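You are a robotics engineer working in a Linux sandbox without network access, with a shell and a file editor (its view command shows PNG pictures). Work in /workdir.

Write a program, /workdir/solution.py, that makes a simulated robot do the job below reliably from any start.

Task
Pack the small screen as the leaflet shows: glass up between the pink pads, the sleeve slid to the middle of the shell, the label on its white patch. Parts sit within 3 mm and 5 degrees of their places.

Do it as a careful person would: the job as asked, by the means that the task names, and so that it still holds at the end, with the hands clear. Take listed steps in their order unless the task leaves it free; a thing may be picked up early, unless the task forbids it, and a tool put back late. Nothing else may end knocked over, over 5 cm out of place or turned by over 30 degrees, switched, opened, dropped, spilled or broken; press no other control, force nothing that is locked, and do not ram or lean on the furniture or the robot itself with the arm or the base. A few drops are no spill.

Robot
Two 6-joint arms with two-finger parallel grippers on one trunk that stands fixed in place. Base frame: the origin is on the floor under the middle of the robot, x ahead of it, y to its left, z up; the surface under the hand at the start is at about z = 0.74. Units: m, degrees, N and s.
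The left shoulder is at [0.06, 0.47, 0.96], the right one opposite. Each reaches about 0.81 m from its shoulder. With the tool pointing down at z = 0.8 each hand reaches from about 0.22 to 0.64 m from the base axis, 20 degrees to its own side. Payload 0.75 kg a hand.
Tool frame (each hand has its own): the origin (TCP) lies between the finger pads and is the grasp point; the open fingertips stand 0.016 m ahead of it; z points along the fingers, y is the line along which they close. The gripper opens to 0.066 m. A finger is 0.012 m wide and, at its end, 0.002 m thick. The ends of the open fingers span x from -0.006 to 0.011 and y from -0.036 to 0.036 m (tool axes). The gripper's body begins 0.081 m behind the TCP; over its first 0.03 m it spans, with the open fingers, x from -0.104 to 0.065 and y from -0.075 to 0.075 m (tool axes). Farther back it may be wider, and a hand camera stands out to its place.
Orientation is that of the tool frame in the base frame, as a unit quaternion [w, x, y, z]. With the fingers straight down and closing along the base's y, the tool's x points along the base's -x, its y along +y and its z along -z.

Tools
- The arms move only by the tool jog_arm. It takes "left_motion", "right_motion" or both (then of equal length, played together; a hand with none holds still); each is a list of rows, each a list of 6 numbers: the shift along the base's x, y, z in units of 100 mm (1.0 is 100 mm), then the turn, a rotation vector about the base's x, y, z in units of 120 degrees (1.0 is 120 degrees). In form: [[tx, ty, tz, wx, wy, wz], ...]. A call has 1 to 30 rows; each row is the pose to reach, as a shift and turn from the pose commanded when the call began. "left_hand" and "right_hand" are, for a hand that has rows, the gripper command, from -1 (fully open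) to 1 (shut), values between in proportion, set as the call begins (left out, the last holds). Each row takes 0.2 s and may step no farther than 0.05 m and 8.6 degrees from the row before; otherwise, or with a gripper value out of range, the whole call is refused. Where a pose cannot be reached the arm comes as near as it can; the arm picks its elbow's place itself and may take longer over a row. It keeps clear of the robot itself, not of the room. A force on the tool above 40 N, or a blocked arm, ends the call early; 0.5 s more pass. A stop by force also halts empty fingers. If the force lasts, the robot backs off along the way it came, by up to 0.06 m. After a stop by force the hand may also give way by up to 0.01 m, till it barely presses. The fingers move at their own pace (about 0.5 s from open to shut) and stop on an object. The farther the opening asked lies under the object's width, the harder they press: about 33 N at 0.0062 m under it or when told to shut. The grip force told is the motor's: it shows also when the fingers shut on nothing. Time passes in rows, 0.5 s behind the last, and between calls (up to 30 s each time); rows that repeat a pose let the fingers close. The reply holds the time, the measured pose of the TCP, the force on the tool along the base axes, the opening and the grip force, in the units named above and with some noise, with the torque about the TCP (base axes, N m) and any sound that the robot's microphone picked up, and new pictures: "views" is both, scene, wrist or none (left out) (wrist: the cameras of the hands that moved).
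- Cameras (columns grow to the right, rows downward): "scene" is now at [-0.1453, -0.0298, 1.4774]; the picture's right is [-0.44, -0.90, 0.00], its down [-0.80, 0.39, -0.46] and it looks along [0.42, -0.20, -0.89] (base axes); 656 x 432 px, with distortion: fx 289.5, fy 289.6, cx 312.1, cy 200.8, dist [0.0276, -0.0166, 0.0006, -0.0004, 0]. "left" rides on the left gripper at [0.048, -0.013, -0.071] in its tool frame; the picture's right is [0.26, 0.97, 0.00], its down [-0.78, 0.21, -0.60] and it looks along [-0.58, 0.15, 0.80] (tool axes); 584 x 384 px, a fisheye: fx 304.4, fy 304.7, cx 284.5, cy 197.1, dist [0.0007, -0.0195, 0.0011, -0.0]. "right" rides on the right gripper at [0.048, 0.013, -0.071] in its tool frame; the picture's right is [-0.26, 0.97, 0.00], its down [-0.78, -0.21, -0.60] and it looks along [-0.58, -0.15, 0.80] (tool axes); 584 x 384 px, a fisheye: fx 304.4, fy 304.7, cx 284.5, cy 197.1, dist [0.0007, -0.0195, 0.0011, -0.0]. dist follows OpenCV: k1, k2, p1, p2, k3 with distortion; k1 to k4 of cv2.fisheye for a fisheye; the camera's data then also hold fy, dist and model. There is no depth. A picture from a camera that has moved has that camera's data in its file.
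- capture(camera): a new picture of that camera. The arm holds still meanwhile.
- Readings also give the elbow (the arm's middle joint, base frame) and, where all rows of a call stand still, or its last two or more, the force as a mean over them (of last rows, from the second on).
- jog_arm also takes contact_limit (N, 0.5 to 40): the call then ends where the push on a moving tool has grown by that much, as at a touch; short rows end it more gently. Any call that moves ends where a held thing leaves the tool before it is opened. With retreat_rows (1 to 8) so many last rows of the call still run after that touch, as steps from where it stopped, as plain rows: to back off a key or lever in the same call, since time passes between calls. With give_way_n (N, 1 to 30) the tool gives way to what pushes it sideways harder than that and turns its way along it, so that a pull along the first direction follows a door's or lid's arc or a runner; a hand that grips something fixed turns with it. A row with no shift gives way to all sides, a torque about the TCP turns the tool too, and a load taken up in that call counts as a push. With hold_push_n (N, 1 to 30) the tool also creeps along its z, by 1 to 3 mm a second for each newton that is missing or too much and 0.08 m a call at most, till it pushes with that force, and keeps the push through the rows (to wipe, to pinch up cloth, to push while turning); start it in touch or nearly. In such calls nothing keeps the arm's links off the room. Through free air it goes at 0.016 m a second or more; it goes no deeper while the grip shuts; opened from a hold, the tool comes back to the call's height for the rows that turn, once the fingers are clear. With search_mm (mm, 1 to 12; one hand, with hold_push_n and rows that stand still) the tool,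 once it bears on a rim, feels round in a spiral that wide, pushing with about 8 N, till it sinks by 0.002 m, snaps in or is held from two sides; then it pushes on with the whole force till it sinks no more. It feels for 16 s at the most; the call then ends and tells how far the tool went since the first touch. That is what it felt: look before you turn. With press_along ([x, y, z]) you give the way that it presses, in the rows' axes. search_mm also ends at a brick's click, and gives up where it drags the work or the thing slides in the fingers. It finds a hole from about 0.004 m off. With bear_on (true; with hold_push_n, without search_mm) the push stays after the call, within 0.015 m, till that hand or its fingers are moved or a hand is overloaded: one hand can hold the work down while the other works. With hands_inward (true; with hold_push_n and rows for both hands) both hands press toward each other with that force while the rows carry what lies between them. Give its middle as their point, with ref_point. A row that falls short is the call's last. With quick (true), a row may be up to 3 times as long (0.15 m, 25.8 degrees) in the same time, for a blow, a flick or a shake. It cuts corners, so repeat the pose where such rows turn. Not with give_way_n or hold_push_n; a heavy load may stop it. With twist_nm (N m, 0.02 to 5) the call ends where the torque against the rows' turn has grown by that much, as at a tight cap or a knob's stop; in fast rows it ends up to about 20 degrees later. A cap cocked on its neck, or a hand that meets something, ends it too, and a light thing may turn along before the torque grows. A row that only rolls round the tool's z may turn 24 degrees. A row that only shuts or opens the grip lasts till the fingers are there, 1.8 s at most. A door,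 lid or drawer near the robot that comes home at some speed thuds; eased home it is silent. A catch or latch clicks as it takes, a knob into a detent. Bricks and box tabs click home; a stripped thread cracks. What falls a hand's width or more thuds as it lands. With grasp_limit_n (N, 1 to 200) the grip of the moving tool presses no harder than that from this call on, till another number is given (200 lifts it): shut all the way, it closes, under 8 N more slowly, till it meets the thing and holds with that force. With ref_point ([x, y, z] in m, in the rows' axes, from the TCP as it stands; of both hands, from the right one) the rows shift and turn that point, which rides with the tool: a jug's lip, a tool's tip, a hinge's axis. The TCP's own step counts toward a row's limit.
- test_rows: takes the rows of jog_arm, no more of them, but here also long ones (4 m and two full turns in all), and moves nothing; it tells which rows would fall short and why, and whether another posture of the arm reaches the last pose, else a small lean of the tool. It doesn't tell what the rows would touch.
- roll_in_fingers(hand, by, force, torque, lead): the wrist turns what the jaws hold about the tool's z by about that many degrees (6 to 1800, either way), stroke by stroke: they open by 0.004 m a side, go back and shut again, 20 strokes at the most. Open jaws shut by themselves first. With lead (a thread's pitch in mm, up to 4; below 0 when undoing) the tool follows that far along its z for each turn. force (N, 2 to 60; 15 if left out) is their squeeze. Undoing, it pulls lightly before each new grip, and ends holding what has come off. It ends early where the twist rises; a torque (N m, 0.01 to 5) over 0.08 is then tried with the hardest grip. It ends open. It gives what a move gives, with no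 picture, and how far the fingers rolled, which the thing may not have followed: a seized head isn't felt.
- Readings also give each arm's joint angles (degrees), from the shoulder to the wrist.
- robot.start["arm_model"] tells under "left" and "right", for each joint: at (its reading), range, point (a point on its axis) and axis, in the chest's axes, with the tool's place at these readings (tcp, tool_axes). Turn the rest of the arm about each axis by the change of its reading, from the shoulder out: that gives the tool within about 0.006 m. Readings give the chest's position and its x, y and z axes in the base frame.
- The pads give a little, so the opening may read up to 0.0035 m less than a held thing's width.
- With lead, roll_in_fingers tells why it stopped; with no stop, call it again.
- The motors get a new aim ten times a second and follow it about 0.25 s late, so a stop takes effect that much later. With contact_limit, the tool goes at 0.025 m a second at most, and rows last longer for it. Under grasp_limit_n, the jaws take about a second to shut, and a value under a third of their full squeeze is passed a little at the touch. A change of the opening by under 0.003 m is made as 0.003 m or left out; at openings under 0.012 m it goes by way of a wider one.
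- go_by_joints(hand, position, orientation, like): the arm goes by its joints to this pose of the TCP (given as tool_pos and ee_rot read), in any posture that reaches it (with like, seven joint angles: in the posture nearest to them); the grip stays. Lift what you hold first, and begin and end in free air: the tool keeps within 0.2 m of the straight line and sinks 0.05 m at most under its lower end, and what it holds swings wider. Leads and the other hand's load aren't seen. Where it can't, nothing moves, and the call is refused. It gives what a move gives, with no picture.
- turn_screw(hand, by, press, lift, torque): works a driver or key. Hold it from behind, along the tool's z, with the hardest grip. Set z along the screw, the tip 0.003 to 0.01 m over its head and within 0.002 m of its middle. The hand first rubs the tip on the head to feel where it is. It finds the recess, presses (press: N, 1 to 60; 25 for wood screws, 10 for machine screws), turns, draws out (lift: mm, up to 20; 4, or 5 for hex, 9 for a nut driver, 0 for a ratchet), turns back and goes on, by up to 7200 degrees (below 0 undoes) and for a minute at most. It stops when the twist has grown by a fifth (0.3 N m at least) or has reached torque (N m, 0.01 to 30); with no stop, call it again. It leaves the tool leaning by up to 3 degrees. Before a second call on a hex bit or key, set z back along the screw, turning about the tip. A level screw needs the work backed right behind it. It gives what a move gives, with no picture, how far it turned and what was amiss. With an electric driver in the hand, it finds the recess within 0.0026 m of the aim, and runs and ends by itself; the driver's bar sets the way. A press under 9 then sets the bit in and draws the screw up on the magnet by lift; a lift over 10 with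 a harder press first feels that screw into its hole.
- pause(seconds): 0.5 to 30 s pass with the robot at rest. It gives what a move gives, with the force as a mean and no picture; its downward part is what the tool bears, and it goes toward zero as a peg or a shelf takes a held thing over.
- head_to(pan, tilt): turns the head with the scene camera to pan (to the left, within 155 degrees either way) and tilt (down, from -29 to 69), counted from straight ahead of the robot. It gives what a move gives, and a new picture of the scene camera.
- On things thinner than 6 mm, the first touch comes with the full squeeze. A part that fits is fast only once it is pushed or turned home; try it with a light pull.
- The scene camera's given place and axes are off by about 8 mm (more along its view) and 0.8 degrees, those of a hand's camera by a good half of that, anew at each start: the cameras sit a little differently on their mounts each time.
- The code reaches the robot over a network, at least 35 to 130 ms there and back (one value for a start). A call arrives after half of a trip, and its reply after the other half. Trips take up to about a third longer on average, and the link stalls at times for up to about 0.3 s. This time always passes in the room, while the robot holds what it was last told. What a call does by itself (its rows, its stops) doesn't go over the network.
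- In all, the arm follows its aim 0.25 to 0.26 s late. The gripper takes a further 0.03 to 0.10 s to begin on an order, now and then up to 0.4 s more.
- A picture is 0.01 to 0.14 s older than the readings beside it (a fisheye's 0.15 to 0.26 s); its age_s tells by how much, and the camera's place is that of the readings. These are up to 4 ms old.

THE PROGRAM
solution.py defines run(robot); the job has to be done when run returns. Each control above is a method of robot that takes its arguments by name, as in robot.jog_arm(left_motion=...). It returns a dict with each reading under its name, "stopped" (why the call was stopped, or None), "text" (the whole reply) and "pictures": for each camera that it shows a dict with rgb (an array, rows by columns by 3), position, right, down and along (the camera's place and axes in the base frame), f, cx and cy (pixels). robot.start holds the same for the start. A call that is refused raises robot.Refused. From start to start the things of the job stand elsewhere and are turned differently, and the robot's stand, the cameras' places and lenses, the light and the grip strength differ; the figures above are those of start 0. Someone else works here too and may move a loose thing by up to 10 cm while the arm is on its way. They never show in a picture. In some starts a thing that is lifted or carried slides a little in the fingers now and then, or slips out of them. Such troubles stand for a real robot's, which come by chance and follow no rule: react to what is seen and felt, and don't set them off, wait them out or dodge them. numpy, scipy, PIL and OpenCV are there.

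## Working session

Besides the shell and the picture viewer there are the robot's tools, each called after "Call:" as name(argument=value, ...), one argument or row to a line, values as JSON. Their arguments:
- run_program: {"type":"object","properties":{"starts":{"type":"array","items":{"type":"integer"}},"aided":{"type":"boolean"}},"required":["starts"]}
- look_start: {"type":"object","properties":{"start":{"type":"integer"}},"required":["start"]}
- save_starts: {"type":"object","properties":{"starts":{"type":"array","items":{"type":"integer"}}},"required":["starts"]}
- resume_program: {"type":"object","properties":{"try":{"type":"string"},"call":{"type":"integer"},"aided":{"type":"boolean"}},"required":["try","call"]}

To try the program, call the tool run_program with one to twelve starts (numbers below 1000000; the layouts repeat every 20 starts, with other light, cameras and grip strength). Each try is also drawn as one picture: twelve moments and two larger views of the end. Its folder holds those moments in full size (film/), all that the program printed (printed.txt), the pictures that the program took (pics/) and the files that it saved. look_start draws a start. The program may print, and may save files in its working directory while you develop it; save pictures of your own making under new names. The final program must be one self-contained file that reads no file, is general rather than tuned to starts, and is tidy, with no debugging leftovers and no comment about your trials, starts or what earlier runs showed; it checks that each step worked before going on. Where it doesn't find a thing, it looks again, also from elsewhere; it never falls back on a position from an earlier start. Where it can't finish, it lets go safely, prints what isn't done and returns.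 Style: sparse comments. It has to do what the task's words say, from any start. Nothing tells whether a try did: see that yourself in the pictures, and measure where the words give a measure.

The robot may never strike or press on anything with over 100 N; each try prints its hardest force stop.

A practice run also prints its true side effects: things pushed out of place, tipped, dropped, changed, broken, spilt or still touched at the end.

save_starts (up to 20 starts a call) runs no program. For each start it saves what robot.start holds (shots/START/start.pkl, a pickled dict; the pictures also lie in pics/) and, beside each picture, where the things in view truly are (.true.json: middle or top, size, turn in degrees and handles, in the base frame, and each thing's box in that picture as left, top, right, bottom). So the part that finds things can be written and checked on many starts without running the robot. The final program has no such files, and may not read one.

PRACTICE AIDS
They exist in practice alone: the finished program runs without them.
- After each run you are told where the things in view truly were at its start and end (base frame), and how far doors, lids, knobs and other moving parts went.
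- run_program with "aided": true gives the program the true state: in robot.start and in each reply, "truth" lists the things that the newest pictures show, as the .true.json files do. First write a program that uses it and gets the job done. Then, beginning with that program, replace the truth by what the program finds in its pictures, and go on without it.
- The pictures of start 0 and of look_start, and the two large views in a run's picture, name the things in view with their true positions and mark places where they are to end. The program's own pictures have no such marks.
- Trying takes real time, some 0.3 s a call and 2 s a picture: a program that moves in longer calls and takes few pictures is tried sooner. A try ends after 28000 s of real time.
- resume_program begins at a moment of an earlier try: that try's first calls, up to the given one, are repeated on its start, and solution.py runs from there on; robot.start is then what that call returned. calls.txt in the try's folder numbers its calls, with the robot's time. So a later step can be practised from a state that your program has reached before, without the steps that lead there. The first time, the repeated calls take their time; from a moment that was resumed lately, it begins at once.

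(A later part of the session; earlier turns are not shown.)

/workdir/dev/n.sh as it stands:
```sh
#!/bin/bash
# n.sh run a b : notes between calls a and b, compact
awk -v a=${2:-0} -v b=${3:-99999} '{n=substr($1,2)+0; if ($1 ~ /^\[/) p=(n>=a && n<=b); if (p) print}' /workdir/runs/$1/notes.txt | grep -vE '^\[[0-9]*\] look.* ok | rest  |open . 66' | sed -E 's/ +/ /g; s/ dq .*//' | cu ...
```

```bash
cd /workdir; cat src/p4_world.py
```

```text
# ---------------------------------------------------------------- what is known of the room

TABLE_AREA = (0.17, 0.72, -0.62, 0.6)
VIEWS = ((0.11, 0), (0.18, 50), (0.18, -50))
HEIGHTS = (0, 0.02, 0.032, 0.05, 0.075, 0.11, 0.16, 0.22)
DETOURS = ((0, 0), (0, 0.05), (0.05, 0), (0.05, 0.1))
AROUND = ((0, 0), (4, 0), (-4, 0), (0, 4), (0, -4))
KINDS = {"rest": REST, "pad": PAD, "screen": SCREEN, "shell": SHELL, "sleeve": SLEEVE, "block": BLOCK, "label": LABEL}


class Thing:
    def __init__(self, name, kind, slot):
        self.name, self.look, self.slot = name, kind, slot
        self.kind = self.body = KINDS[kind]
        self.thin = kind in ("pad", "screen")
        self.pose = self.home = None

    def spread(self, place, yaw):
        return spread_of(place, place, *((8, 6) if self.thin else (0.1, 0.05)), yaw)


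class World:
    """A Kalman filter over both arms' errors and the things' poses, and moves that keep clear of them."""

    def __init__(self, robot):
        self.robot = robot
        self.left, self.right = self.arms = [Arm(robot, side) for side in ("left", "right")]
        size = len(ERRORS)
        for i, arm in enumerate(self.arms):
            arm.slot = np.arange(size) + i * size
        names = ("rest", "block", "first pad", "second pad", "screen", "shell", "sleeve", "label")
        self.things = {name: Thing(name, name.split()[-1], np.arange(6) + 2 * size + 6 * i)
                       for i, name in enumerate(names)}
        self.cov = np.diag(np.r_[ERRORS, ERRORS, np.ones(6 * len(names))] ** 2)
        self.fixed, self.last_view = [(TRUNK, np.eye(4))], None

    def put(self, thing, pose, spread):
        thing.pose = pose
        self.cov[thing.slot] = self.cov[:, thing.slot] = 0
        self.cov[np.ix_(thing.slot, thing.slot)] = spread

    def let_go(self, arm, by=2):
        """What a hand held stays where the hand believed it to be."""
        thing, arm.held = arm.held, None
        pose = arm.pose @ arm.grip
        _, H = slopes(lambda x: to_twist(inv(pose) @ arm.pose_at(arm.q, arm.errors + x) @ arm.grip), len(ERRORS))
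        if not thing.thin:
            pose, H[2:5] = flat(*pose[:2, 3], yaw_of(pose)), 0
        cross = H @ self.cov[arm.slot]
        self.cov[thing.slot], self.cov[:, thing.slot] = cross, cross.T
        self.cov[np.ix_(thing.slot, thing.slot)] = cross[:, arm.slot] @ H.T + thing.spread(by, by)
        thing.pose, thing.body = pose, thing.kind if thing.kind in SQUEEZED else thing.body

    def loosen(self, thing, by):
        """Allows for a thing having slid by so many millimetres and degrees."""
        self.cov[np.ix_(thing.slot, thing.slot)] += spread_of(by, by, 0, 0, by)

    def lying(self, *but):
        return [t for t in self.things.values()
                if t.pose is not None and t not in but and all(t is not arm.held for arm in self.arms)]

    def other(self, arm):
        return self.left if arm is self.right else self.right

    def scenery(self, *but):
        return self.fixed + [(t.body, t.pose) for t in self.lying(*but)]

    def bodies(self, arm, *but):
        """Everything with a known shape, apart from an arm and what it holds."""
        found = self.scenery(*but)
        for other in self.arms:
            if other is not arm:
                found.append((hand_body(round(other.width / MM)), other.pose))
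                if other.held and other.held not in but:
                    found.append((other.held.body, other.pose @ other.grip))
        return found

    # ------------------------------------------------------------ seeing

    def picture(self, arm):
        distance, angle = gap_between(arm.last_look, arm.pose)
        kept, slot = np.exp(-distance / 0.15 - angle / 60), arm.slot[POSTURAL]
        arm.errors[POSTURAL] *= kept
        self.cov[slot] *= kept
        self.cov[:, slot] *= kept
        self.cov[slot, slot] += (1 - kept ** 2) * ERRORS[POSTURAL] ** 2
        arm.last_look = arm.pose
        self.last_view = arm.picture()
        self.other(arm).read(arm.reply)
        return self.last_view

    def aim(self, view, arm, thing, *but):
        """Prepares a view for looking at one thing: its camera's pose and what stands in the way."""
        view.pose = arm.pose @ arm.camera
        bodies = self.bodies(arm, thing, *but) + [(finger_shade(round(arm.width / MM)), arm.pose @ inv(TIP))]
        if arm.held and arm.held is not thing:
            bodies.append((arm.held.body, arm.pose @ arm.grip))
        view.blockers = [(body, inv(view.pose) @ T) for body, T in bodies]

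    def relative(self, arm, thing, x):
        camera = arm.pose_at(arm.q, arm.errors + x[:-6]) @ arm.camera
        return inv(camera) @ thing.pose @ from_twist(x[-6:])

    def expect(self, arm, thing):
        """A thing's pose in the camera, and how uncertain that is."""
        slots = np.r_[arm.slot, thing.slot]
        guess = self.relative(arm, thing, np.zeros(len(slots)))
        _, H = slopes(lambda x: to_twist(inv(guess) @ self.relative(arm, thing, x)), len(slots))
        return guess, H @ self.cov[np.ix_(slots, slots)] @ H.T

    def absorb(self, arm, thing, fit, limit=np.inf):
        """Takes a fit into the filter, unless it disagrees with it beyond the limit."""
        slots, measured = np.r_[arm.slot, thing.slot], fit.T @ from_twist(fit.rest)
        ray = inv(measured)[:3, 3]
        # Glare on the glass can shift one of the screen's edges.
        depth, tilt = (0.015, 2) if thing.kind is SCREEN else (0.003, 0.15)
        noise = 4 * inv(fit.information + inv(spread_of(300, 300, 300, 100, 100))) + spread_of(0.1, 0.1, 0.1, tilt, 0.1)
        noise[:3, :3] += depth ** 2 * np.outer(ray, ray)
        x = np.zeros(len(self.cov))
        for _ in range(3):
            miss, H = slopes(lambda d: to_twist(inv(measured) @ self.relative(arm, thing, x[slots] + d)), len(slots))
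            S = H @ self.cov[np.ix_(slots, slots)] @ H.T + noise
            gain, news = self.cov[:, slots] @ H.T @ inv(S), H @ x[slots] - miss
            x = gain @ news
        self.surprise = news @ inv(S) @ news  #dev
        if news @ inv(S) @ news > limit:
            return False
        self.cov -= gain @ S @ gain.T
        self.cov = (self.cov + self.cov.T) / 2
        for each in self.arms:
            each.errors = each.errors + x[each.slot]
        for each in self.things.values():
            if each.pose is not None:
                each.pose = each.pose @ from_twist(x[each.slot])
        return True

    def track(self, view, arm, thing, wanted):
        """Measures a thing where it is expected."""
        guess, spread = self.expect(arm, thing)
        if np.sqrt(spread[0, 0] + spread[1, 1]) > 10 * MM:
            return False
        spread = 4 * spread + spread_of(1, 1, 0.5, 0.5, 1)
        if spread[0, 0] + spread[1, 1] > (3 * MM) ** 2:
            guess = slide_search(view, thing.body, guess, 10 * MM, 6)
        fit = Fit(view, thing.body, guess, spread)
        return fit.good and (wanted or fit.quality > 0.85 and fit.count > 30) and self.absorb(arm, thing, fit, 40)

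    def track_load(self, view, arm):
        """Measures how a thing sits between the fingers, where it may have slid and swung."""
        self.aim(view, arm, arm.held)
        body, guess = arm.held.body, inv(view.pose) @ arm.pose @ arm.grip
        spread = np.diag(np.r_[np.array([3, 0.6, 3]) * MM, np.array([1, 4, 1]) * DEG] ** 2)
        if not arm.held.thin:
            spread = spread_of(1.5, 0.6, 0.3, 0.4, 1)
        fits = []
        for drop, swing in itertools.product((0, 4), (0, 8, -8, 16, -16)) if arm.held.thin else [(0, 0)]:
            start = guess @ shift(z=-drop * MM) @ turn("y", swing)
            fits.append(Fit(view, body, slide_search(view, body, start, 10 * MM, 0) if swing else start, spread,
                            (12, 8, 5, 3, 2, 2)))
            if fits[-1].good and fits[-1].quality > 0.92:
                break
        fit = max(fits, key=lambda f: f.good * f.quality)
        if fit.good:
            arm.grip = inv(arm.pose) @ view.pose @ fit.T
        return fit.good

    def places(self, view, thing, area, least):
        """Where in an area the picture looks like the thing, and no twin of it is known to be."""
        yaws = range(-90, 91, 6) if thing.look == "block" else range(0, 180, 6)
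        twins = [t.pose[:2, 3] for t in self.lying(thing) if t.look == thing.look]
        return [flat(x, y, yaw, TABLE_Z + thing.thin * 0.01)
                for score, x, y, yaw in candidates(view, thing.look, area, 3, yaws)
                if score > least and all(norm(twin - (x, y)) > 0.045 for twin in twins)]

    def resting(self, thing, T):
        """How a thin part comes to lie at a pose's place: as low as the things under it allow."""
        eye, place = shift(*T[:2, 3], 3), T[:3, 3]
        for _ in range(2):
            points = carry(T, np.mgrid[-48:48:49j, -24:24:25j, 0:1].reshape(3, -1).T * MM)
            rays = unit(points - eye[:3, 3])
            depth = np.min([body.cast(inv(eye) @ there, rays)[0] for body, there in self.scenery(thing)], 0)
            heights = np.maximum(eye[2, 3] + depth * rays[:, 2], TABLE_Z)
            along, across = (points - place).T[:2].T.dot(flat(0, 0, yaw_of(T))[:2, :2]).T
            z, pitch, roll = linprog([1, 0, 0], -np.c_[np.ones(len(rays)), along, across], -heights, bounds=(-1, 1)).x
            T = flat(*place[:2], yaw_of(T), z) @ turn("y", -np.arctan(pitch) / DEG) @ turn("x", np.arctan(roll) / DEG)
        return T

    def search(self, view, arm, thing):
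        """Looks for a thing anywhere in the picture."""
        x, y = carry(view.pose, [0, 0, 0.15])[:2]
        for pose in self.places(view, thing, (x - 0.22, x + 0.22, y - 0.22, y + 0.22), 0.45):
            if thing.pose is not None and thing.look != "block" and pose[:2, 0] @ thing.pose[:2, 0] < 0:
                pose = pose @ HALF_TURN
            starts, spread = [pose], spread_of(8, 8, 8, 5, 6)
            if thing.thin:
                starts = [self.resting(thing, pose @ shift(dx * MM, dy * MM)) for dx, dy in AROUND]
                spread = spread_of(8, 8, 2, 2, 6)
            fits = [(Fit(view, thing.body, slide_search(view, thing.body, inv(view.pose) @ T, 10 * MM, 6), spread,
                         (9, 7, 5, 3, 2, 2)), T) for T in starts]
            for f, T in fits: note('      hyp', sv(T), 'q %.2f n %d' % (f.quality, f.count), sv(view.pose @ f.T))  #dev
            merits = [fit.good * fit.quality - gap_between(T, view.pose @ fit.T)[1] / 200 for fit, T in fits]
            fit, pose = fits[np.argmax(merits)]
            if fit.good and fit.count > 30:
                if thing.thin:
                    self.put(thing, pose, spread_of(50, 50, 1.5, 2, 20))
                elif thing.pose is not None and self.absorb(arm, thing, fit, 25):
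                    return True
                else:
                    self.put(thing, pose, thing.spread(50, 20))
                return self.absorb(arm, thing, fit)
        return False

    def look(self, arm, *wanted):
        """Takes a picture and measures what it shows. Tells whether the wanted things were among it."""
        view, missing = self.picture(arm), []
        if arm.held in wanted and not self.track_load(view, arm):
            missing.append(arm.held)
        for thing in self.lying(*wanted) + [t for t in wanted if t is not arm.held]:
            self.aim(view, arm, thing)
            if thing.pose is not None:
                middle = carry(inv(view.pose), thing.pose[:3, 3])
                near = norm(middle) < 0.3 and view.within(view.pixels(middle), -60)
                if (near or thing in wanted) and self.track(view, arm, thing, thing in wanted):
                    continue
            if thing in wanted and not self.search(view, arm, thing):
                self.loosen(thing, 3)
                if thing.pose is None or not self.track(view, arm, thing, True):
                    missing.append(thing)
        return not missing

    def refine(self, arm, thing):
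        """Measures a hand's load against the little that shows of a thing under it."""
        view = self.picture(arm)
        self.track_load(view, arm)
        self.aim(view, arm, thing)
        guess, spread = self.expect(arm, thing)
        fit = Fit(view, thing.body, guess, 4 * spread + spread_of(1, 1, 0.3, 0.2, 0.3), (5, 3, 2, 2))
        return fit.quality > 0.7 and self.absorb(arm, thing, fit, 25)

    def calibrate(self, arm):
        """Finds the camera's seat from the fingers in its pictures."""
        for yaw in (0, 40, -40):
            arm.go(self.parking(arm) @ turn("z", yaw), 0.04)
            shots = []
            for width in (0.045, 0.02, OPEN):
                arm.open_to(width)
                shots.insert(0, (arm.picture(), arm.width))
            mount, quality = fit_mount(shots, arm.given_mount)
            if quality > 0.7:
                arm.mount = mount
                return
        raise Trouble(f"the {arm.side} camera does not show its fingers")

    # ------------------------------------------------------------ moving

    @staticmethod
    def parking(arm):
        return shift(0.27, 0, 0.01) @ arm.base @ DOWN

    def room(self, arm, T, width=None, but=(), bodies=None, wary=0.0):
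        """The clearance that a hand, with its load, has to spare at a pose."""
        hand = hand_body(round((arm.width if width is None else width) / MM))
        local = np.vstack([hand.points, hand.corners])
        need = np.minimum(0.1 * norm(local * [1, 0, 1], axis=1) - 0.5 * MM, 0.01)
        if arm.held and arm.held not in but:
            load = carry(arm.grip, arm.held.body.points[::3])
            local, need = np.vstack([local, load]), np.r_[need, np.full(len(load), 4 * MM)]
        points = carry(T, local)
        spare = min((points[:, 2] - TABLE_Z - need).min() + 1.5 * MM, 0.66 - np.abs(points[:, 1]).max())
        for body, there in self.bodies(arm, *but) if bodies is None else bodies:
            body = BULKS.get(body, body)
            if body.distance(there, T[:3, 3]) < 0.28:
                spare = min(spare, (body.distance(there, points) - need).min(),
                            hand.distance(T, carry(there, body.corners)).min())
        # The robot keeps clear of its trunk by its own reckoning.
        q = arm.angles_for(T)
        reckoned = T if q is None else chain(arm.base, q)[-1] @ TIP
        return min(spare, TRUNK.distance(inv(reckoned), local).min() - arm.trunk_gap - wary)

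    def is_clear(self, arm, start, goal):
        path = arm.line(start, goal, 0.025)
        return bool(path) and all(self.room(arm, T) > 3 * MM and arm.ease(T) > -4
                                  for T in [start, *map(arm.pose_at, path)])

    def route(self, arm, goal):
        """Stops that lead up as far as needed, across, and down; round about, where the hand has no room to turn."""
        detours = [shift(ahead, -inward * np.sign(arm.base[1, 3])) for ahead, inward in DETOURS]
        for first, last, height in itertools.product(detours, detours, HEIGHTS):
            start, end = (shift(z=max(TABLE_Z + height - T[2, 3], 0)) @ T for T in (arm.pose, goal))
            stops = [start, first @ start, last @ end, end]
            if (arm.keeps_posture(arm.pose, start) and arm.keeps_posture(end, goal)
                    and all(self.is_clear(arm, *leg) for leg in zip(stops, stops[1:]))):
                return stops + [goal]
        return None

    def travel(self, arm, goal, pace=0.04):
        stops = self.route(arm, goal)
        if stops is None:
            raise Trouble(f"the {arm.side} arm has no free way")
        for T in stops:
            if not is_near(arm.pose, T, 3 * MM, 0.75):
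                arm.go(T, pace)

    def park(self, arm):
        self.travel(arm, self.parking(arm))

    def viewpoint(self, arm, point, height, yaw, bodies=None):
        """A pose in reach, near the given yaw, from which a point is seen between the fingers."""
        outward = np.arctan2(*(point - arm.base[:3, 3])[1::-1]) / DEG
        for lean, swing in itertools.product((0, 15, 30, 45), (0, 30, -30, 60, -60, 90, -90)):
            T = (shift(*point) @ turn("z", outward) @ turn("y", -lean) @ turn("z", yaw + swing - outward)
                 @ shift(-0.35 * height, 0, height) @ DOWN)
            if arm.ease(T) > 4 and self.room(arm, T, bodies=bodies) > 0.015:
                return T
        return None

    def view_from(self, arm, point, height, yaw, *wanted):
        self.park(self.other(arm))
        T = self.viewpoint(arm, point, height, yaw)
        if T is None:
            return False
        self.travel(arm, T)
        return self.look(arm, *wanted)

    def by_distance(self, T):
        return sorted(self.arms, key=lambda arm: norm((T - arm.base)[:2, 3]))

    def survey(self, *wanted):
        """Rough places of things, from the head's camera."""
        for arm in self.arms:
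            if not arm.held:
                self.park(arm)
        view = View(self.robot.head_to(pan=0, tilt=52)["pictures"]["scene"])
        view.blockers = [(body, inv(view.pose) @ T) for body, T in self.bodies(None, *self.things.values())]
        if len(self.fixed) == 1:
            score, x, y, yaw = candidates(view, "leaflet", (0.4, 0.76, -0.4, 0.4), 1, range(-72, 73, 4), 5 * MM)[0]
            if score > 0.6:
                self.fixed.append((LEAFLET, flat(x, y, yaw)))
                view.blockers.append((LEAFLET, inv(view.pose) @ flat(x, y, yaw)))
        for thing in wanted:
            thing.pose = None
        for thing in wanted:
            for pose in self.places(view, thing, TABLE_AREA, 0.64)[:1]:
                self.put(thing, pose, thing.spread(20, 6))

    def find(self, thing, by=None):
        """Measures a thing from above: where it was, around there, then wherever it may be."""
        last = thing.pose
        for _ in range(2):
            if thing.pose is not None:
                nearest, point = self.by_distance(thing.pose)[0], thing.pose[:3, 3].copy()
                for arm, (height, yaw) in itertools.product(dict.fromkeys((by or nearest, nearest)), VIEWS):
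                    if self.view_from(arm, point, height, yaw, thing):
                        return
            self.survey(thing)
        for x, y in itertools.product((0.26, 0.45), np.arange(-0.5, 0.55, 0.2)):
            if self.view_from(self.by_distance(shift(x, y))[0], np.array([x, y, TABLE_Z]), 0.2, 0, thing):
                return
        self.put(thing, last, thing.spread(20, 10))
        raise Trouble(f"the {thing.name} is nowhere to be seen")
```

```bash
cd /workdir; cat src/p3_arm.py src/p5_task.py
```

```text
# ---------------------------------------------------------------- arms

LINKS = [shift(), shift(0.0595, 0, 0.3), shift(z=0.2), shift(z=0.1), shift(z=0.1047), shift(z=0.095)]
LOWEST, HIGHEST = np.array([[-150, -100, 30, -130, 12, -170], [150, 67, 170, 130, 122, 170]])
SIGNS = {"left": np.array([-1, 1, 1, -1, 1, -1]), "right": np.ones(6)}
DOWN = turn("y", 180)
# An arm's errors: joint offsets, height, the tool's seat, and a rest that changes with posture.
ERRORS = np.r_[2, 0.8, 0.8, 2.5, 2, 2, 1.5 * MM, [MM] * 3, [0.3 * DEG] * 3, [0.6 * MM] * 3, [0.15 * DEG] * 3]
POSTURAL = slice(13, 19)


def chain(base, q):
    frames = [base]
    for axis, angle, link in zip("zyyzyz", q, LINKS):
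        frames.append(frames[-1] @ turn(axis, angle) @ link)
    return frames


def solve(base, T):
    """The joint angles for a tool pose, elbow up; None beyond reach."""
    upper, kink, fore = np.hypot(0.0595, 0.3), np.arctan2(0.0595, 0.3), 0.3
    x, y, z = carry(inv(base) @ T, [0, 0, -0.1997])
    cosine = (x * x + y * y + z * z - upper ** 2 - fore ** 2) / (2 * upper * fore)
    if abs(cosine) > 1:
        return None
    bend = np.arccos(cosine)
    lean = np.arctan2(np.hypot(x, y), z) - np.arctan2(fore * np.sin(bend), upper + fore * cosine)
    q = np.array([np.arctan2(y, x), lean - kink, bend + kink]) / DEG
    R = (turn("z", q[0]) @ turn("y", q[1] + q[2])).T[:3, :3] @ T[:3, :3]
    return np.r_[q, np.array([np.arctan2(R[1, 2], R[0, 2]), np.arccos(R[2, 2]), np.arctan2(R[2, 1], -R[2, 0])]) / DEG]


def sag_and_friction(q):
    """By how many degrees a joint's command has to lead it: always, and in the sense of its motion."""
    frames = chain(np.eye(4), q)
    levers = np.array([np.cross((frames[5] - F)[:3, 3], F[:3, axis])[2] for F, axis in zip(frames, (2, 1, 1, 2, 1, 2))])
    return (0, 0.28, 0.28, 0, 0, 0) - 3.05 * levers, (0.28, 0.19, 0.17, 0.11, 0.2, 0.22) + np.abs(levers)


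def gap_between(A, B):
    """Distance and angle (degrees) between two poses."""
    twist = to_twist(inv(A) @ B)
    return norm(twist[:3]), norm(twist[3:]) / DEG


def is_near(A, B, distance, angle):
    return bool(np.less(gap_between(A, B), (distance, angle)).all())


class Arm:
    """One arm. Its poses are those of the point between the fingertips, where it truly is."""

    def __init__(self, robot, side):
        self.robot, self.side = robot, side
        self.base = shift(*np.add(robot.start["chest position"], robot.start["arm_model"][side]["point"][1]))
        self.errors = np.zeros(len(ERRORS))
        self.read(robot.start)
        self.mount = self.given_mount = inv(self.reading) @ View(robot.start["pictures"][side]).pose
        self.held, self.grip, self.last_look = None, np.eye(4), self.pose
        self.trunk_gap = 11 * MM
        self.anchor()

    def anchor(self):
        """Rows count from the commanded pose, which only an absolute move makes known."""
        self.command = chain(self.base, self.q + sag_and_friction(self.q)[0])[-1]
        orientation = np.roll(Rotation.from_matrix(self.command[:3, :3]).as_quat(), 1)
        try:
            self.read(self.robot.go_by_joints(hand=self.side, position=self.command[:3, 3].tolist(),
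                                              orientation=orientation.tolist()))
        except self.robot.Refused:
            self.command = self.reading

    def read(self, reply):
        side, self.reply = self.side, reply
        q = np.delete(reply[side + "_joint angles"], 2) * SIGNS[side]
        self.reading = chain(self.base, q)[-1]
        self.reading[:3, 3] = reply[side + "_tool_pos"]
        self.q = solve(self.base, self.reading)
        self.width, self.squeeze = reply[side + "_width"], reply[side + "_grip_force"]

    def seat(self, errors):
        return from_twist(errors[7:13]) @ from_twist(errors[POSTURAL]) @ TIP

    def pose_at(self, q, errors=None):
        errors = self.errors if errors is None else errors
        return chain(shift(z=errors[6]) @ self.base, q + errors[:6])[-1] @ self.seat(errors)

    @property
    def pose(self):
        return self.pose_at(self.q)

    @property
    def camera(self):
        return inv(TIP) @ self.mount

    def angles_for(self, T):
        q = solve(shift(z=self.errors[6]) @ self.base, T @ inv(self.seat(self.errors)))
        return None if q is None else q - self.errors[:6]

    def ease(self, T):
        """The degrees that the joints have to spare at a pose."""
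        q = self.angles_for(T)
        return -np.inf if q is None else np.minimum(q - LOWEST, HIGHEST - q).min()

    def keeps_posture(self, A, B):
        """Whether the wrist gets from one pose to the other without swinging round."""
        a, b = self.angles_for(A), self.angles_for(B)
        return a is not None and b is not None and np.abs(a - b).max() < 100

    def picture(self):
        self.read(self.robot.pause(seconds=0.5))
        view = View(self.robot.capture(camera=self.side)["pictures"][self.side])
        view.pose = self.pose @ self.camera
        return view

    def play(self, commands, **options):
        """Sends joint commands as rows of tool poses."""
        poses = [chain(self.base, q)[-1] for q in commands]
        rows = [[*(T - self.command)[:3, 3] * 10, *to_twist(T @ inv(self.command))[3:] / DEG / 120] for T in poses]
        reply = self.robot.jog_arm(**{self.side + "_motion": np.round(rows, 6).tolist()}, **options)
        self.read(reply)
        self.command = poses[-1]
        if reply["stopped"] or "out of reach" in reply["text"]:
            self.trunk_gap += 4 * MM * ("body" in reply["text"])
            self.anchor()
            raise Trouble(f"the {self.side} arm was stopped: {reply['stopped'] or 'out of reach'}")

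    def follow(self, path, **options):
        """Runs through joint angles. A joint that need not move keeps its command."""
        commands, before = [solve(self.base, self.command)], self.q
        for q in path:
            sag, friction = sag_and_friction(q)
            moved = np.abs(q - before) > 0.06
            command = np.where(moved, q + sag + 0.9 * friction * np.sign(q - before), commands[-1])
            distance, angle = gap_between(chain(self.base, commands[-1])[-1], chain(self.base, command)[-1])
            commands += list(np.linspace(commands[-1], command, 2 + int(max(distance / 0.045, angle / 7.5)))[1:])
            before = np.where(moved, q, before)
        for i in range(1, len(commands), 20):
            self.play(commands[i:i + 20], **options)

    def trace(self, poses):
        path = [self.angles_for(T) for T in poses]
        if any(q is None for q in path):
            raise Trouble(f"the {self.side} arm cannot reach")
        self.follow(path + path[-1:])

    def line(self, start, goal, pace):
        """Joint angles along a straight line of the fingertips, or None."""
        a, b = self.angles_for(start), self.angles_for(goal)
        if a is None or b is None:
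            return None
        swing = max(np.abs(b - a).max(), gap_between(start, goal)[1])
        count = int(np.ceil(1.5 * max(gap_between(start, goal)[0] / pace, swing / min(6.5, pace * 400), 0.1)))
        path = []
        for s in np.linspace(0, 1, count + 1)[1:]:
            s = s * s * (3 - 2 * s)
            T = self.pose_at(a + s * (b - a))
            T[:3, 3] = (start + s * (goal - start))[:3, 3]
            path.append(self.angles_for(T))
        return None if any(q is None for q in path) else path

    def go(self, goal, pace=0.02):
        path = self.line(self.pose, goal, pace)
        if path is None:
            raise Trouble(f"the {self.side} arm cannot reach")
        self.follow(path + path[-1:] * 2)

    def relaxed(self):
        """The command that leaves no joint straining against its friction. The wrist has a little play."""
        free, play = self.q + sag_and_friction(self.q)[0], np.repeat((0, 0.25), 3)
        return np.clip(solve(self.base, self.command), free - play, free + play)

    def levers(self, point=(0, 0, 0)):
        """How a point of the hand moves for each degree of the three big joints."""
        return slopes(lambda d: carry(self.pose_at(self.q + np.r_[d, 0, 0, 0]), point), 3)[1]

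    def nudge(self, miss):
        """Moves joints by a little. The wrist goes in jerks, so it rests unless it is asked to move."""
        command, (sag, friction) = solve(self.base, self.command), sag_and_friction(self.q)
        slack = np.maximum(0.75 * friction - np.sign(miss) * (command - self.q - sag), 0)
        command = command + 0.75 * miss + np.sign(miss) * slack
        command[3:] = np.where(miss == 0, self.relaxed(), command)[3:]
        self.play([command] * 2)

    def shove(self, way):
        """Adds a small shift to the command, which the hand follows once friction gives."""
        self.play([solve(self.base, self.command) + np.r_[np.linalg.solve(self.levers(), way), 0, 0, 0]] * 2)

    def settle(self, goal, within, point=(0, 0, 0), axes=np.eye(3), angles=(0.9, 0.9, 0.25)):
        """Creeps in free air until a point of the hand is in place, within limits (mm) along the axes."""
        limits = np.multiply(within, MM)
        for attempt in range(25):
            wrist = np.r_[(self.angles_for(goal) - self.q)[3:5], to_twist(inv(self.pose) @ goal)[5] / DEG]
            wrist[np.abs(wrist) < np.multiply(angles, 1 if attempt < 8 else 3)] = 0
            off = inv(axes) @ (carry(goal, point) - carry(self.pose, point))
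            if wrist.any():
                self.nudge(np.r_[0, 0, 0, wrist])
            elif (np.abs(off) > limits).any():
                miss = np.linalg.solve(self.levers(point), axes @ np.where(np.abs(off) > limits / 2, off, 0))
                self.nudge(np.r_[np.where(np.abs(miss) > 0.025, miss, 0), 0, 0, 0])
            else:
                return

    def sink(self, depth):
        """Commands the fingertips lower by the shoulder alone, which keeps them on a smooth arc."""
        shoulder, (sag, friction), count = np.arange(6) == 1, sag_and_friction(self.q), int(depth / (1.5 * MM)) + 1
        start = np.where(shoulder, np.maximum(solve(self.base, self.command), self.q + sag + 0.7 * friction),
                         self.relaxed())
        step = shoulder * -depth / self.levers()[2, 1]
        self.play([start + step * min(1, (i + 1) / count) for i in range(min(count + 1, 30))])

    def sink_to(self, height):
        for _ in range(4):
            depth = self.pose[2, 3] - height
            if depth < 0.6 * MM:
                return
            self.sink(max(0.7 * depth, depth - 1.5 * MM))

    def press(self, height, beyond):
        """Comes down on a surface. The soft joints make about a newton of each millimetre beyond it."""
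        self.sink_to(height + 3.5 * MM)
        self.sink(max(self.pose[2, 3] - height, 0) + beyond)

    def open_to(self, width, force=200, lower=0.0):
        """Moving fingers shake the joints loose, so these are relieved meanwhile, or asked to sink a little."""
        if min(width, self.width) > OPEN - MM:
            return
        command = self.relaxed() - (np.arange(6) == 1) * lower / self.levers()[2, 1]
        grip = {self.side + "_hand": 1 - 2 * width / OPEN}
        self.play([command] * (3 if force > 20 else 1), grasp_limit_n=force, **grip)
        if force <= 20:
            self.read(self.robot.pause(seconds=2))


# ---------------------------------------------------------------- handling

# For gripping a thing by its long sides: its width in the grip, the opening to ask for, the most force,
# the fingertips' heights and their places along it (mm).
Grip = collections.namedtuple("Grip", "width opening force heights places")
GRIPS = {PAD: Grip(0.046, 0.046, 5, (-2.5, -1, 0.4, 1.8), (3, 20, -14)),
         SCREEN: Grip(0.049, 0, 10, (-2.5, -1, 0.4, 1.8), (3, 20, -14)),
         SHELL: Grip(0.056, 0, 10, (4, 6), (26, -26)), SLEEVE: Grip(0.059, 0, 6, (4,), (10, -20))}


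def side_grasp(along, height, lean, flip=0):
    """A pose of the fingertips on a thing; along counts toward the camera, as does a positive lean."""
    return turn("z", flip) @ shift(-along * MM, 0, height + 4 * MM * abs(np.sin(lean * DEG))) @ turn("y", -lean) @ DOWN


def side_grasps(thing, places=None):
    grip = GRIPS[thing.kind]
    return [side_grasp(along, height * MM, lean, flip) for along in places or grip.places
            for lean in (0, 10, -10, 20, -20, 30, -30) for height in grip.heights for flip in (0, 180)]


def holds(arm, thing):
    return arm.width > GRIPS[thing.kind].width - 5 * MM and arm.squeeze > 0.4


class Handler(World):
    """Picking things up and setting them down."""

    def suits(self, arm, T, width, but, margin):
        """Whether a hand has room at a pose, and reach there and above. The margin is for joints and trunk."""
        return (min(arm.ease(T), arm.ease(shift(z=0.03) @ T)) > margin
                and self.room(arm, T, width, but, self.scenery(*but), margin * MM) > 0)

    def can_grip(self, arm, thing, grasp, opening, margin):
        """Whether the fingers have room both open and closed on a thing."""
        return all(self.suits(arm, thing.pose @ grasp, width, (thing,), margin)
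                   for width in (opening, GRIPS[thing.kind].width + 2 * MM))

    def plan_move(self, thing, goal, but=(), arms=None, margin=1):
        """An arm, a grasp and a goal (the one given or its half turn) that suit both ends of a move."""
        for arm, grasp in itertools.product(arms or self.by_distance(thing.pose), side_grasps(thing)):
            if self.can_grip(arm, thing, grasp, OPEN, margin):
                for there in (goal, goal @ HALF_TURN):
                    if self.suits(arm, there @ grasp, OPEN, (thing, *but), margin):
                        return arm, grasp, there
        return None

    def confirm(self, arm, thing, *also):
        """Measures a thing again, which has to be about where it was."""
        before = thing.pose
        if not self.look(arm, thing, *also) or not is_near(before, thing.pose, 0.015, 12):
            raise Trouble(f"the {thing.name} is not where it was")

    @staticmethod
    def poise(arm, goal, within, height):
        """Comes to rest so high above a pose, on the shoulder's arc through it."""
        way = arm.levers()[:, 1]
        above = shift(*way * height / way[2]) @ goal
        arm.go(above, 0.006)
        arm.settle(above, (within, within, 2), axes=np.c_[np.eye(3)[:, :2], unit(way)])

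    def descend(self, arm, goal, within, height=3 * MM):
        self.poise(arm, goal, within, height)
        arm.sink_to(goal[2, 3])

    def clasp(self, arm, thing, grasp, landmark, opening=OPEN):
        self.park(self.other(arm))
        arm.open_to(OPEN)
        for height in (0.05, 0.025):
            self.travel(arm, shift(z=height) @ thing.pose @ grasp)
            self.confirm(arm, landmark)
        arm.open_to(opening)
        self.descend(arm, thing.pose @ grasp, 1.5 if opening == OPEN else 0.8)
        # The fingers would ride over a thin part's edge, unless they bear on what it lies on.
        grip, shallow = GRIPS[thing.kind], thing.thin and self.room(arm, shift(z=-3 * MM) @ arm.pose, but=(thing,)) < 0
        if shallow:
            arm.sink(2 * MM)
        arm.open_to(grip.opening, grip.force, 2.5 * MM * shallow)
        if abs(arm.width - grip.width) > 5 * MM:
            raise Trouble(f"the {thing.name} is not between the fingers")

    def take(self, arm, thing, grasp):
        self.clasp(arm, thing, grasp, thing)
        seat = inv(thing.pose) @ arm.pose
        seat[1, 3] = 0
        arm.held, arm.grip, thing.home = thing, inv(seat), thing.pose
        if thing.kind in SQUEEZED:
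            thing.body = SQUEEZED[thing.kind](arm.width)
        arm.go(shift(z=0.012) @ arm.pose, 0.008)
        self.check_load(arm)

    def check_load(self, arm):
        """Measures the load, and gives it up if it is no longer between the fingers."""
        thing, before = arm.held, arm.grip
        seen = self.track_load(self.picture(arm), arm)
        if not (gap_between(before, arm.grip)[0] < 6 * MM and (seen or holds(arm, thing))):
            raise Trouble(f"the {thing.name} has slipped")

    def release(self, arm, width):
        self.let_go(arm)
        arm.open_to(width)
        arm.go(shift(z=0.03) @ arm.pose, 0.008)

    def set_down(self, arm, goal):
        thing = arm.held
        self.travel(arm, shift(z=0.012) @ goal @ inv(arm.grip), 0.025)
        self.look(arm, thing)
        self.descend(arm, shift(z=0.3 * MM) @ goal @ inv(arm.grip), 1, 5 * MM)
        self.release(arm, OPEN)

    def move(self, thing, goal):
        """Carries a thing to a place on the table."""
        plan = self.plan_move(thing, goal)
        if plan is None:
            raise Trouble(f"no hand can move the {thing.name}")
        arm, grasp, goal = plan
        self.take(arm, thing, grasp)
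        self.set_down(arm, goal)
        self.confirm(arm, thing)

    def clear_hands(self):
        """Puts back what the hands still hold, and lifts them clear."""
        for arm in self.arms:
            if arm.held and arm.held.kind in GRIPS and holds(arm, arm.held):
                self.set_down(arm, arm.held.home)
            elif arm.held and arm.held.kind in GRIPS:
                self.let_go(arm, 50)
            if not arm.held and arm.width > 0.04:
                arm.open_to(OPEN)
            if not arm.held and arm.pose[2, 3] < TABLE_Z + 0.03:
                arm.go(shift(z=0.03) @ arm.pose, 0.008)
        for arm in self.arms:
            if not arm.held:
                arm.open_to(OPEN)
```

```bash
cd /workdir; cat src/p1_geometry.py; cat dev/q7.py; cat dev/w1.py
```

```text
"""Packs the small screen: pad, screen and pad into the shell, the sleeve over it, the label on top.

Parts are located by fitting their outlines to the hand cameras' pictures. The same fits calibrate
the arms' joint offsets, and the fingers in view calibrate the cameras' mounts.
"""
import collections
import contextlib
import functools
import itertools

import cv2
import numpy as np
from scipy.optimize import linprog
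from scipy.spatial import ConvexHull
from scipy.spatial.transform import Rotation

MM = 0.001
DEG = np.pi / 180
TABLE_Z = 0.74
inv = np.linalg.inv
norm = np.linalg.norm


class Trouble(Exception):
    """A step that cannot go on as planned."""


# ---------------------------------------------------------------- geometry

def shift(x=0.0, y=0.0, z=0.0):
    T = np.eye(4)
    T[:3, 3] = x, y, z
    return T


def turn(axis, degrees):
    c, s = np.cos(degrees * DEG), np.sin(degrees * DEG)
    i, j = {"x": (1, 2), "y": (2, 0), "z": (0, 1)}[axis]
    T = np.eye(4)
    T[i, i], T[i, j], T[j, i], T[j, j] = c, -s, s, c
    return T


HALF_TURN = turn("z", 180)


def flat(x, y, yaw, z=TABLE_Z):
    return shift(x, y, z) @ turn("z", yaw)


def yaw_of(T):
    return np.arctan2(T[1, 0], T[0, 0]) / DEG


def tilt_of(T):
    return np.arccos(np.clip(T[2, 2], -1, 1)) / DEG


def from_twist(x):
    T = shift(*x[:3])
    T[:3, :3] = cv2.Rodrigues(np.array(x[3:], float))[0]
    return T


def to_twist(T):
    return np.r_[T[:3, 3], Rotation.from_matrix(T[:3, :3]).as_rotvec()]


def carry(T, points):
    return np.asarray(points) @ T[:3, :3].T + T[:3, 3]


def unit(v):
    return v / (norm(v, axis=-1, keepdims=True) + 1e-12)


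def slopes(f, size, step=1e-6):
    """Value and Jacobian of f at zero."""
    value = f(np.zeros(size))
    return value, np.array([(f(step * d) - value) / step for d in np.eye(size)]).T


def box(x0, x1, y0, y1, z0, z1):
    return np.array(list(itertools.product((x0, x1), (y0, y1), (z0, z1))), float)


def rounded(half_x, half_y, radius, z0, z1):
    cut = radius * 0.6
    return np.vstack([box(-half_x, half_x, cut - half_y, half_y - cut, z0, z1),
                      box(cut - half_x, half_x - cut, -half_y, half_y, z0, z1)])


class Body:
    """Convex pieces (corners in mm, each with a colour) and points along their edges."""

    def __init__(self, pieces, gap=3):
        self.planes, points, tangents = [], [], []
        self.colours = np.array([colour for _, colour in pieces] + [GROUND])
        self.corners = np.vstack([corners for corners, _ in pieces]) * MM
        for corners, _ in pieces:
            hull = ConvexHull(corners)
            planes = np.unique(hull.equations.round(6), axis=0)
            self.planes.append(planes * [1, 1, 1, MM])
            touch = np.abs(corners @ planes[:, :3].T + planes[:, 3]) < 0.01
            for i, j in itertools.combinations(hull.vertices, 2):
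                edge = corners[j] - corners[i]
                if (touch[i] & touch[j]).sum() > 1 and norm(edge) > 4.5:
                    n = int(np.ceil(norm(edge) / gap))
                    points += [corners[i] + edge * (k + 0.5) / n for k in range(n)]
                    tangents += [unit(edge)] * n
        self.points, self.tangents = np.array(points) * MM, np.array(tangents)

    def cast(self, T, rays):
        """Depth and colour where the rays of a camera meet the body, which it sees at T."""
        eye, rays = inv(T)[:3, 3], rays @ T[:3, :3]
        depths = []
        for planes in self.planes:
            rate = rays @ planes[:, :3].T + 1e-12
            t = -(planes[:, :3] @ eye + planes[:, 3]) / rate
            enter, leave = np.where(rate < 0, t, 0).max(1), np.where(rate > 0, t, FAR).min(1)
            depths.append(np.where(enter < leave, enter, FAR + 1))
        depths = np.array(depths + [np.full(len(rays), FAR)])
        return depths.min(0), self.colours[depths.argmin(0)]

    def distance(self, T, points):
        """A lower bound of the distance of the points from the body at T."""
        local = carry(inv(T), points)
        return np.min([(local @ p[:, :3].T + p[:, 3]).max(-1) for p in self.planes], axis=0)


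# ---------------------------------------------------------------- the things, each with its origin under its middle

FAR = 9.0
GROUND, GREY, PINK, DARK, BLACK, NAVY, LINER, WHITE, FILLING = range(9)
FLOOR, PAD_H, SCREEN_H, SHELL_H, SLEEVE_H, BLOCK_H = np.array([2, 4, 3.6, 14, 17.2, 45.2]) * MM
SHELL_HALF, SLEEVE_HALF, LABEL_HALF, LABEL_FREE = np.array([56.8, 48, 25, 36]) * MM


def shell_body(level):
    """The shell, filled up to a level."""
    pieces = [(box(-16.9, 16.9, -24.3, 24.3, 0, 1.7), GREY)]
    if level > FLOOR:
        pieces.append((box(-49.9, 49.9, -25.3, 25.3, 1.6, level / MM), FILLING))
    nose = np.vstack([box(49.8, 52.6, -28.13, 28.13, 0, 14), box(56.85, 56.85, -25.7, 25.7, 4, 11.7)[:4]])
    for end in (1, -1):
        pieces += [(nose * [end, 1, 1], GREY), (box(16.9, 49.8, -25.2, 25.2, 0, 1.7) * [end, 1, 1], GREY)]
        pieces += [(box(16.9, 49.8, 25.2, 28.13, 0, 14) * [end, side, 1], GREY) for side in (1, -1)]
    return Body(pieces)


def pad_body(width):
    return Body([(box(-49, 49, -width / MM / 2, width / MM / 2, 2.2, 3), PINK)], gap=2)


def sleeve_body(width):
    scale = [1, width / MM / 59.7, 1]
    return Body([(box(-48, 48, -29.85, 29.85, 0, 17) * scale, DARK),
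                 (box(-28.9, 28.9, -18.1, 18.1, 16, 17.02) * scale, WHITE)])


SHELL, SLEEVE = shell_body(FLOOR), sleeve_body(0.0597)
# The pads' and the screen's edges are rounded, so their outlines lie a little below their tops.
PAD = pad_body(0.049)
SCREEN = Body([(rounded(49, 24.4, 5, 2.3, 2.6), BLACK), (box(-37.25, 37.25, -24.42, 24.42, 2.28, 2.62), NAVY)], gap=2)
# No finger gets under a thin part.
BULKS = dict.fromkeys((PAD, SCREEN), Body([(box(-49, 49, -24.5, 24.5, -20, 3.6), DARK)]))
SQUEEZED = {PAD: pad_body, SLEEVE: sleeve_body}
REST = Body([(box(-65.2, 65.2, -145, 145, 0, 3.5), DARK)]
            + [(box(x - 3.5, x + 3.5, -139.5, 139.5, 3.5, 14), DARK) for x in (-27, 27)], gap=5)
BLOCK = Body([(np.vstack([rounded(34.7, 34.7, 2.8, 1.6, 43), box(-32, 32, -32, 32, 0, 45)]), DARK),
              (box(-33, 32.8, -30, 30, 44, 45.1), LINER), (box(-52, -2, -13, 13, 45.05, 45.3), WHITE)])
# The label's origin is where it is pinched.
LABEL = Body([(box(-14, 36, -13, 13, -0.1, 0.1), GREY)], gap=1.5)
LEAFLET = Body([(np.vstack([box(0, 200, -215, 215, 0, 1), box(135, 160, -215, 215, 268, 269)]), WHITE)], gap=50)
TRUNK = Body([(box(-300, 165, -630, 630, 755, 835), DARK)]
             + [(box(-30, 135, y - 75, y + 75, 835, 915), DARK) for y in (-470, 470)], gap=500)

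TIP = shift(3.5 * MM, 0, 15.7 * MM)
OPEN = 0.066


@functools.lru_cache(None)
def hand_body(opening):
    """The gripper about its fingertips, for an opening in mm."""
    tip = np.vstack([box(-2, 9, 0, 2, 16, 16)[::2], box(-24, 24, 0, 22, -42, -42)[::2]])
    pieces = [piece + [0, opening / 2, 0] for piece in (tip, box(-25, 30, 0, 26, -78, -36))]
    pieces += [piece * [1, -1, 1] for piece in pieces]
    pieces += [box(-23, 23, -76, 76, -102, -76), box(-36, 28, -32, 32, -225, -100),
               box(-110, -36, -25, 25, -132, -93), box(22, 65, -27, 27, -90, -62)]
    return Body([(piece - TIP[:3, 3] / MM, DARK) for piece in pieces], gap=14)


@functools.lru_cache(None)
def finger_shade(opening):
    """What the fingers may hide from their own camera."""
    tip = np.vstack([box(-3, 10, -0.7, 3, 17, 17)[::2], box(-27, 28, 0, 30, -50, -50)[::2], [[20, 23, -30]]])
    pieces = [piece + [0, opening / 2, 0] for piece in (tip, box(-20, 30, 0, 42, -80, -32))]
    return Body([(piece * [1, side, 1], DARK) for piece in pieces for side in (1, -1)], gap=100)
from w1 import *
w,L=load('073_start79',712); arm=w.right; arm.width=PINCH_WIDTH
print(sv(w.sleeve.pose),sv(w.block.pose),arm.trunk_gap,w.left.trunk_gap,w.caution)
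for m in (3,0):
    P=w.pinches(m); print(m,len(P),sorted({p[1:] for p in P}))
    print([(h,w.plan_laying(w.patch(),pinch(*h),m)) for h in sorted({p[1:] for p in P})])
w,L=load('073_start62',468) if 0 else (None,None)
L=[l for l in pickle.load(open('../runs/073_start62/log.pkl','rb')) if l[0] not in('dev','fit')]
for n in (470,480,488,494,503,504,505,506,507,508): print(n,L[n][0],L[n][2].get('left_joint angles'),L[n][2].get('left_tool_pos'))
from lib import *
def load(run,call):
    d='/workdir/runs/'+run; S=pickle.load(open(d+'/snaps.pkl','rb')); ST=pickle.loads(S[call])
    L=[l for l in pickle.load(open(d+'/log.pkl','rb')) if l[0] not in('dev','fit')]
    import re; m=re.search(r'^CALL0=(\d+)',open(d+'/solution.py').read(),re.M); L=[('x',{},{})]*(int(m[1]) if m else 0)+L
    def init(s,robot,side): s.trunk_gap=0.011; vars(s).update(ST['arms'][side]); s.robot=robot
    Arm.__init__=init; w=Job(None); T=list(w.things.values())
    for t,dd in zip(T,ST['things']): vars(t).update(dd)
    vars(w).update(ST['rest']); w.parts=[T[i] for i in ST['parts']]
    w.fixed=list(zip((TRUNK,LEAFLET),ST['fixed'])); w.shell.body=shell_body(w.level)
    for a in w.arms:
        if a.held: a.held=[t for t in T if t.name==a.held][0]
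    w.last_view=View(list(L[call][2]['pictures'].values())[0])
    return w,L
def note(*a): print(*a)
def sv(T): return '(%.1f %.1f %.1f | %.1f %.1f %.1f)' % (*T[:3, 3] * 1000, *Rotation.from_matrix(T[:3, :3]).as_euler('xyz', degrees=True))
import lib; lib.note=note; lib.sv=sv
```

```bash
cd /workdir/dev; sed -i 's/712/711/' q7.py; OMP_NUM_THREADS=1 python q7.py; ./n.sh 073_start62 440 520 | cut -c1-200 | head -80
```

```text
(249.8 -22.1 739.9 | 0.0 0.0 106.1) (471.8 -476.4 740.0 | 0.0 -0.0 1.7) 0.011 0.011 0
3 54 [(-20, -90), (-20, 90), (0, -90), (0, 90), (20, -90), (20, 90), (35, -90), (35, 90), (50, -90), (50, 90)]
[((-20, -90), None), ((-20, 90), None), ((0, -90), None), ((0, 90), None), ((20, -90), None), ((20, 90), None), ((35, -90), None), ((35, 90), None), ((50, -90), None), ((50, 90), None)]
0 65 [(-35, -90), (-20, -90), (-20, 90), (0, -90), (0, 90), (20, -90), (20, 90), (35, -90), (35, 90), (50, -90), (50, 90)]
[((-35, -90), None), ((-20, -90), None), ((-20, 90), None), ((0, -90), None), ((0, 90), None), ((20, -90), None), ((20, 90), None), ((35, -90), None), ((35, 90), None), ((50, -90), None), ((50, 90), None)]
470 jog_arm [61.4, 52.9, 0.0, 61.5, 2.2, 47.1, 1.2] [0.3479, -0.0696, 0.7799]
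480 jog_arm [61.5, 55.7, 0.0, 56.9, 1.9, 50.1, 1.5] [0.3505, -0.0749, 0.7733]
488 jog_arm [61.5, 59.4, 0.0, 49.6, 1.8, 53.6, 1.6] [0.3575, -0.0879, 0.7736]
494 jog_arm [61.5, 61.8, 0.0, 44.5, 1.8, 56.2, 1.4] [0.3608, -0.0963, 0.7754]
503 jog_arm [61.5, 69.1, 0.0, 30.1, 1.8, 63.0, 1.8] [0.369, -0.112, 0.7739]
504 jog_arm [61.5, 68.9, 0.0, 28.7, 1.8, 64.6, 1.8] [0.3697, -0.1131, 0.783]
505 jog_arm [61.5, 68.7, 0.0, 22.8, 1.7, 70.6, 1.9] [0.3709, -0.115, 0.8154]
506 jog_arm [61.5, 68.9, 0.0, 20.7, 1.9, 71.3, 1.9] [0.3722, -0.1193, 0.8259]
507 jog_arm [61.5, 68.9, 0.0, 20.7, 2.0, 71.3, 1.9] [0.3721, -0.1189, 0.8254]
508 jog_arm [61.5, 68.9, 0.0, 20.8, 2.0, 71.3, 1.9] [0.3721, -0.1188, 0.8252]
[440] l sleeve q 0.94 n 112 d 168 chi 3.4 inn (0.9 -0.1 -0.9 | -0.1 0.3 -0.1) (352.3 -88.7 739.9 | -0.0 -0.0 -63.9)
[440] sight left q 0.94 n 117 (0.4 0.0 -0.4 | 0.0 0.2 -0.0)
[440] read 0.93 (0.0 0.0 -0.0 | -0.0 0.0 -0.0)
[441] open l 13.0 -> 12.6 f 0.1 moved [0.73 0.07 0.34]
[445] settle l 2 off (-0.7 0.7 -0.4 | -0.2 -0.0 0.2)
[445] settle r 0 off (0.5 0.2 -0.2 | 0.2 0.2 -0.0)
[445] poised (-0.4 0.4 0.2 | -0.1 0.1 0.2)
[447] sink l 2 off -1.1 moved (5.8 -0.1 3.7 | 0.0 0.8 0.3)
[448] dab [-1.23 -0.73 1.51] [-1.4, 4.6, 4.8]
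[448] tacked (-0.4 0.1 -0.8 | -0.2 0.3 0.2)
[449] open r 13.0 -> 13.2 f 0.0 moved [ 0.08 -0.2 0.62]
[449] sink l 0 off -2.0 moved (-0.0 0.0 0.0 | -0.0 0.0 0.0)
[450] dab [-1.94 -0.72 0.95] [-3.9, 6.0, 6.9]
[455] l sleeve q 0.99 n 152 d 167 chi 1.0 inn (1.0 0.3 -0.4 | -0.0 0.2 0.2) (352.9 -89.3 739.9 | -0.0 0.0 -63.7)
[455] sight left q 0.99 n 152 (0.2 0.0 -0.2 | -0.0 0.1 0.0)
[455] read 0.96 (-0.5 -0.0 -0.0 | 0.0 0.0 -0.0)
[460] l shell q 0.98 n 41 d 216 chi 1.3 inn (0.4 0.1 0.4 | 0.6 0.7 0.3) (352.3 -88.7 740.9 | 0.0 -0.0 -63.5)
[460] l sleeve q 1.00 n 134 d 217 chi 5.2 inn (-0.5 -0.0 -0.7 | -0.2 -0.5 -0.3) (352.6 -88.9 739.9 | -0.0 -0.0 -63.8)
[464] l sleeve q 0.98 n 148 d 164 chi 0.9 inn (0.5 0.0 -0.5 | -0.2 0.1 -0.0) (352.7 -89.0 739.9 | -0.0 -0.0 -63.8)
[465] open l 13.0 -> 12.6 f 0.0 moved [-0.63 1.1 -0.26]
[469] settle l 3 off (-2.5 0.1 1.8 | 0.1 -0.3 -0.1)
[473] sink l 4 off 1.0 moved (1.3 -0.0 2.3 | -0.1 0.3 0.1)
[474] smooth [-4.12 -0.32 0.71] [-2.0, 3.7, 3.3]
[477] settle l 1 off (-0.8 0.5 -1.3 | -0.2 0.1 0.0)
[479] sink l 2 off -0.3 moved (4.2 -0.1 5.2 | 0.1 0.7 -0.1)
[480] smooth [-0.63 -0.45 0.34] [-4.0, 6.7, 3.4]
[483] settle l 1 off (-2.0 0.9 -1.2 | -0.2 -0.0 -0.1)
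[487] sink l 4 off 2.6 moved (-0.8 -0.0 4.3 | 0.0 0.3 0.0)
[488] smooth [-5.36 -0.99 0.68] [-3.7, 5.8, 1.9]
[492] settle l 2 off (-2.4 0.3 -1.1 | -0.1 -0.3 0.1)
[493] sink l 1 off -1.0 moved (4.9 -0.3 6.0 | 0.1 1.1 0.0)
[494] smooth [-3.34 -0.25 2.51] [-2.1, 2.5, 0.9]
[498] settle l 2 off (-2.8 1.3 -0.2 | -0.3 -0.2 -0.0)
[502] sink l 4 off 4.4 moved (-5.5 -0.5 3.4 | 0.2 -0.0 -0.1)
[503] smooth [-10.02 -0.68 1.07] [-3.5, 6.8, 1.4]
[506] TROUBLE the left arm has no free way
[506] TROUBLE the left arm has no free way
[506] TROUBLE the left arm has no free way
[506] TROUBLE the left arm has no free way
[506] TROUBLE the left arm has no free way
[506] TROUBLE the left arm has no free way
[506] TROUBLE the left arm has no free way
[506] TROUBLE the left arm has no free way
[506] TROUBLE the left arm has no free way
[506] TROUBLE the left arm has no free way
[506] TROUBLE the left arm has no free way
[506] TROUBLE the left arm has no free way
[506] TROUBLE the left arm has no free way
[506] TROUBLE the left arm has no free way
[506] TROUBLE the left arm has no free way
[506] Traceback (most recent call last):
 File "solution.py", line 1908, in run
 job.attempt(step, 3 if step in (job.lay_label, job.inspect) else 15)
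 ~~~~~~~~~~~^^^^^^^^^^^^^^^^^^^^^^^^^^^^^^^^^^^^^^^^^^^^^^^^^^^^^^^^^
 File "solution.py", line 1875, in attempt
 return step()
 File "solution.py", line 1904, in <lambda>
 "checking the sleeve": lambda: job.slide((2.2, 2.2, 2.5)),
 ~~~~~~~~~^^^^^^^^^^^^^^^^^
 File "solution.py", line 1628, in slide
 if not self.gauge()[1]:
 ~~~~~~~~~~^^
 File "solution.py", line 1602, in gauge
 self.find(sleeve)
 ~~~~~~~~~^^^^^^^^
 File "solution.py", line 1079, in find
 if self.view_from(arm, point, height, yaw, thing):
 ~~~~~~~~~~~~~~^^^^^^^^^^^^^^^^^^^^^^^^^^^^^^^^
 File "solution.py", line 1044, in view_from
 self.park(self.other(arm))
 ~~~~~~~~~^^^^^^^^^^^^^^^^^
 File "solution.py", line 1031, in park
 self.travel(arm, self.parking(arm))
 ~~~~~~~~~~~^^^^^^^^^^^^^^^^^^^^^^^^
 File "solution.py", line 1025, in travel
 raise Trouble(f"the {arm.side} arm has no free way")
<run_path>.Trouble: the left arm has no free way
```

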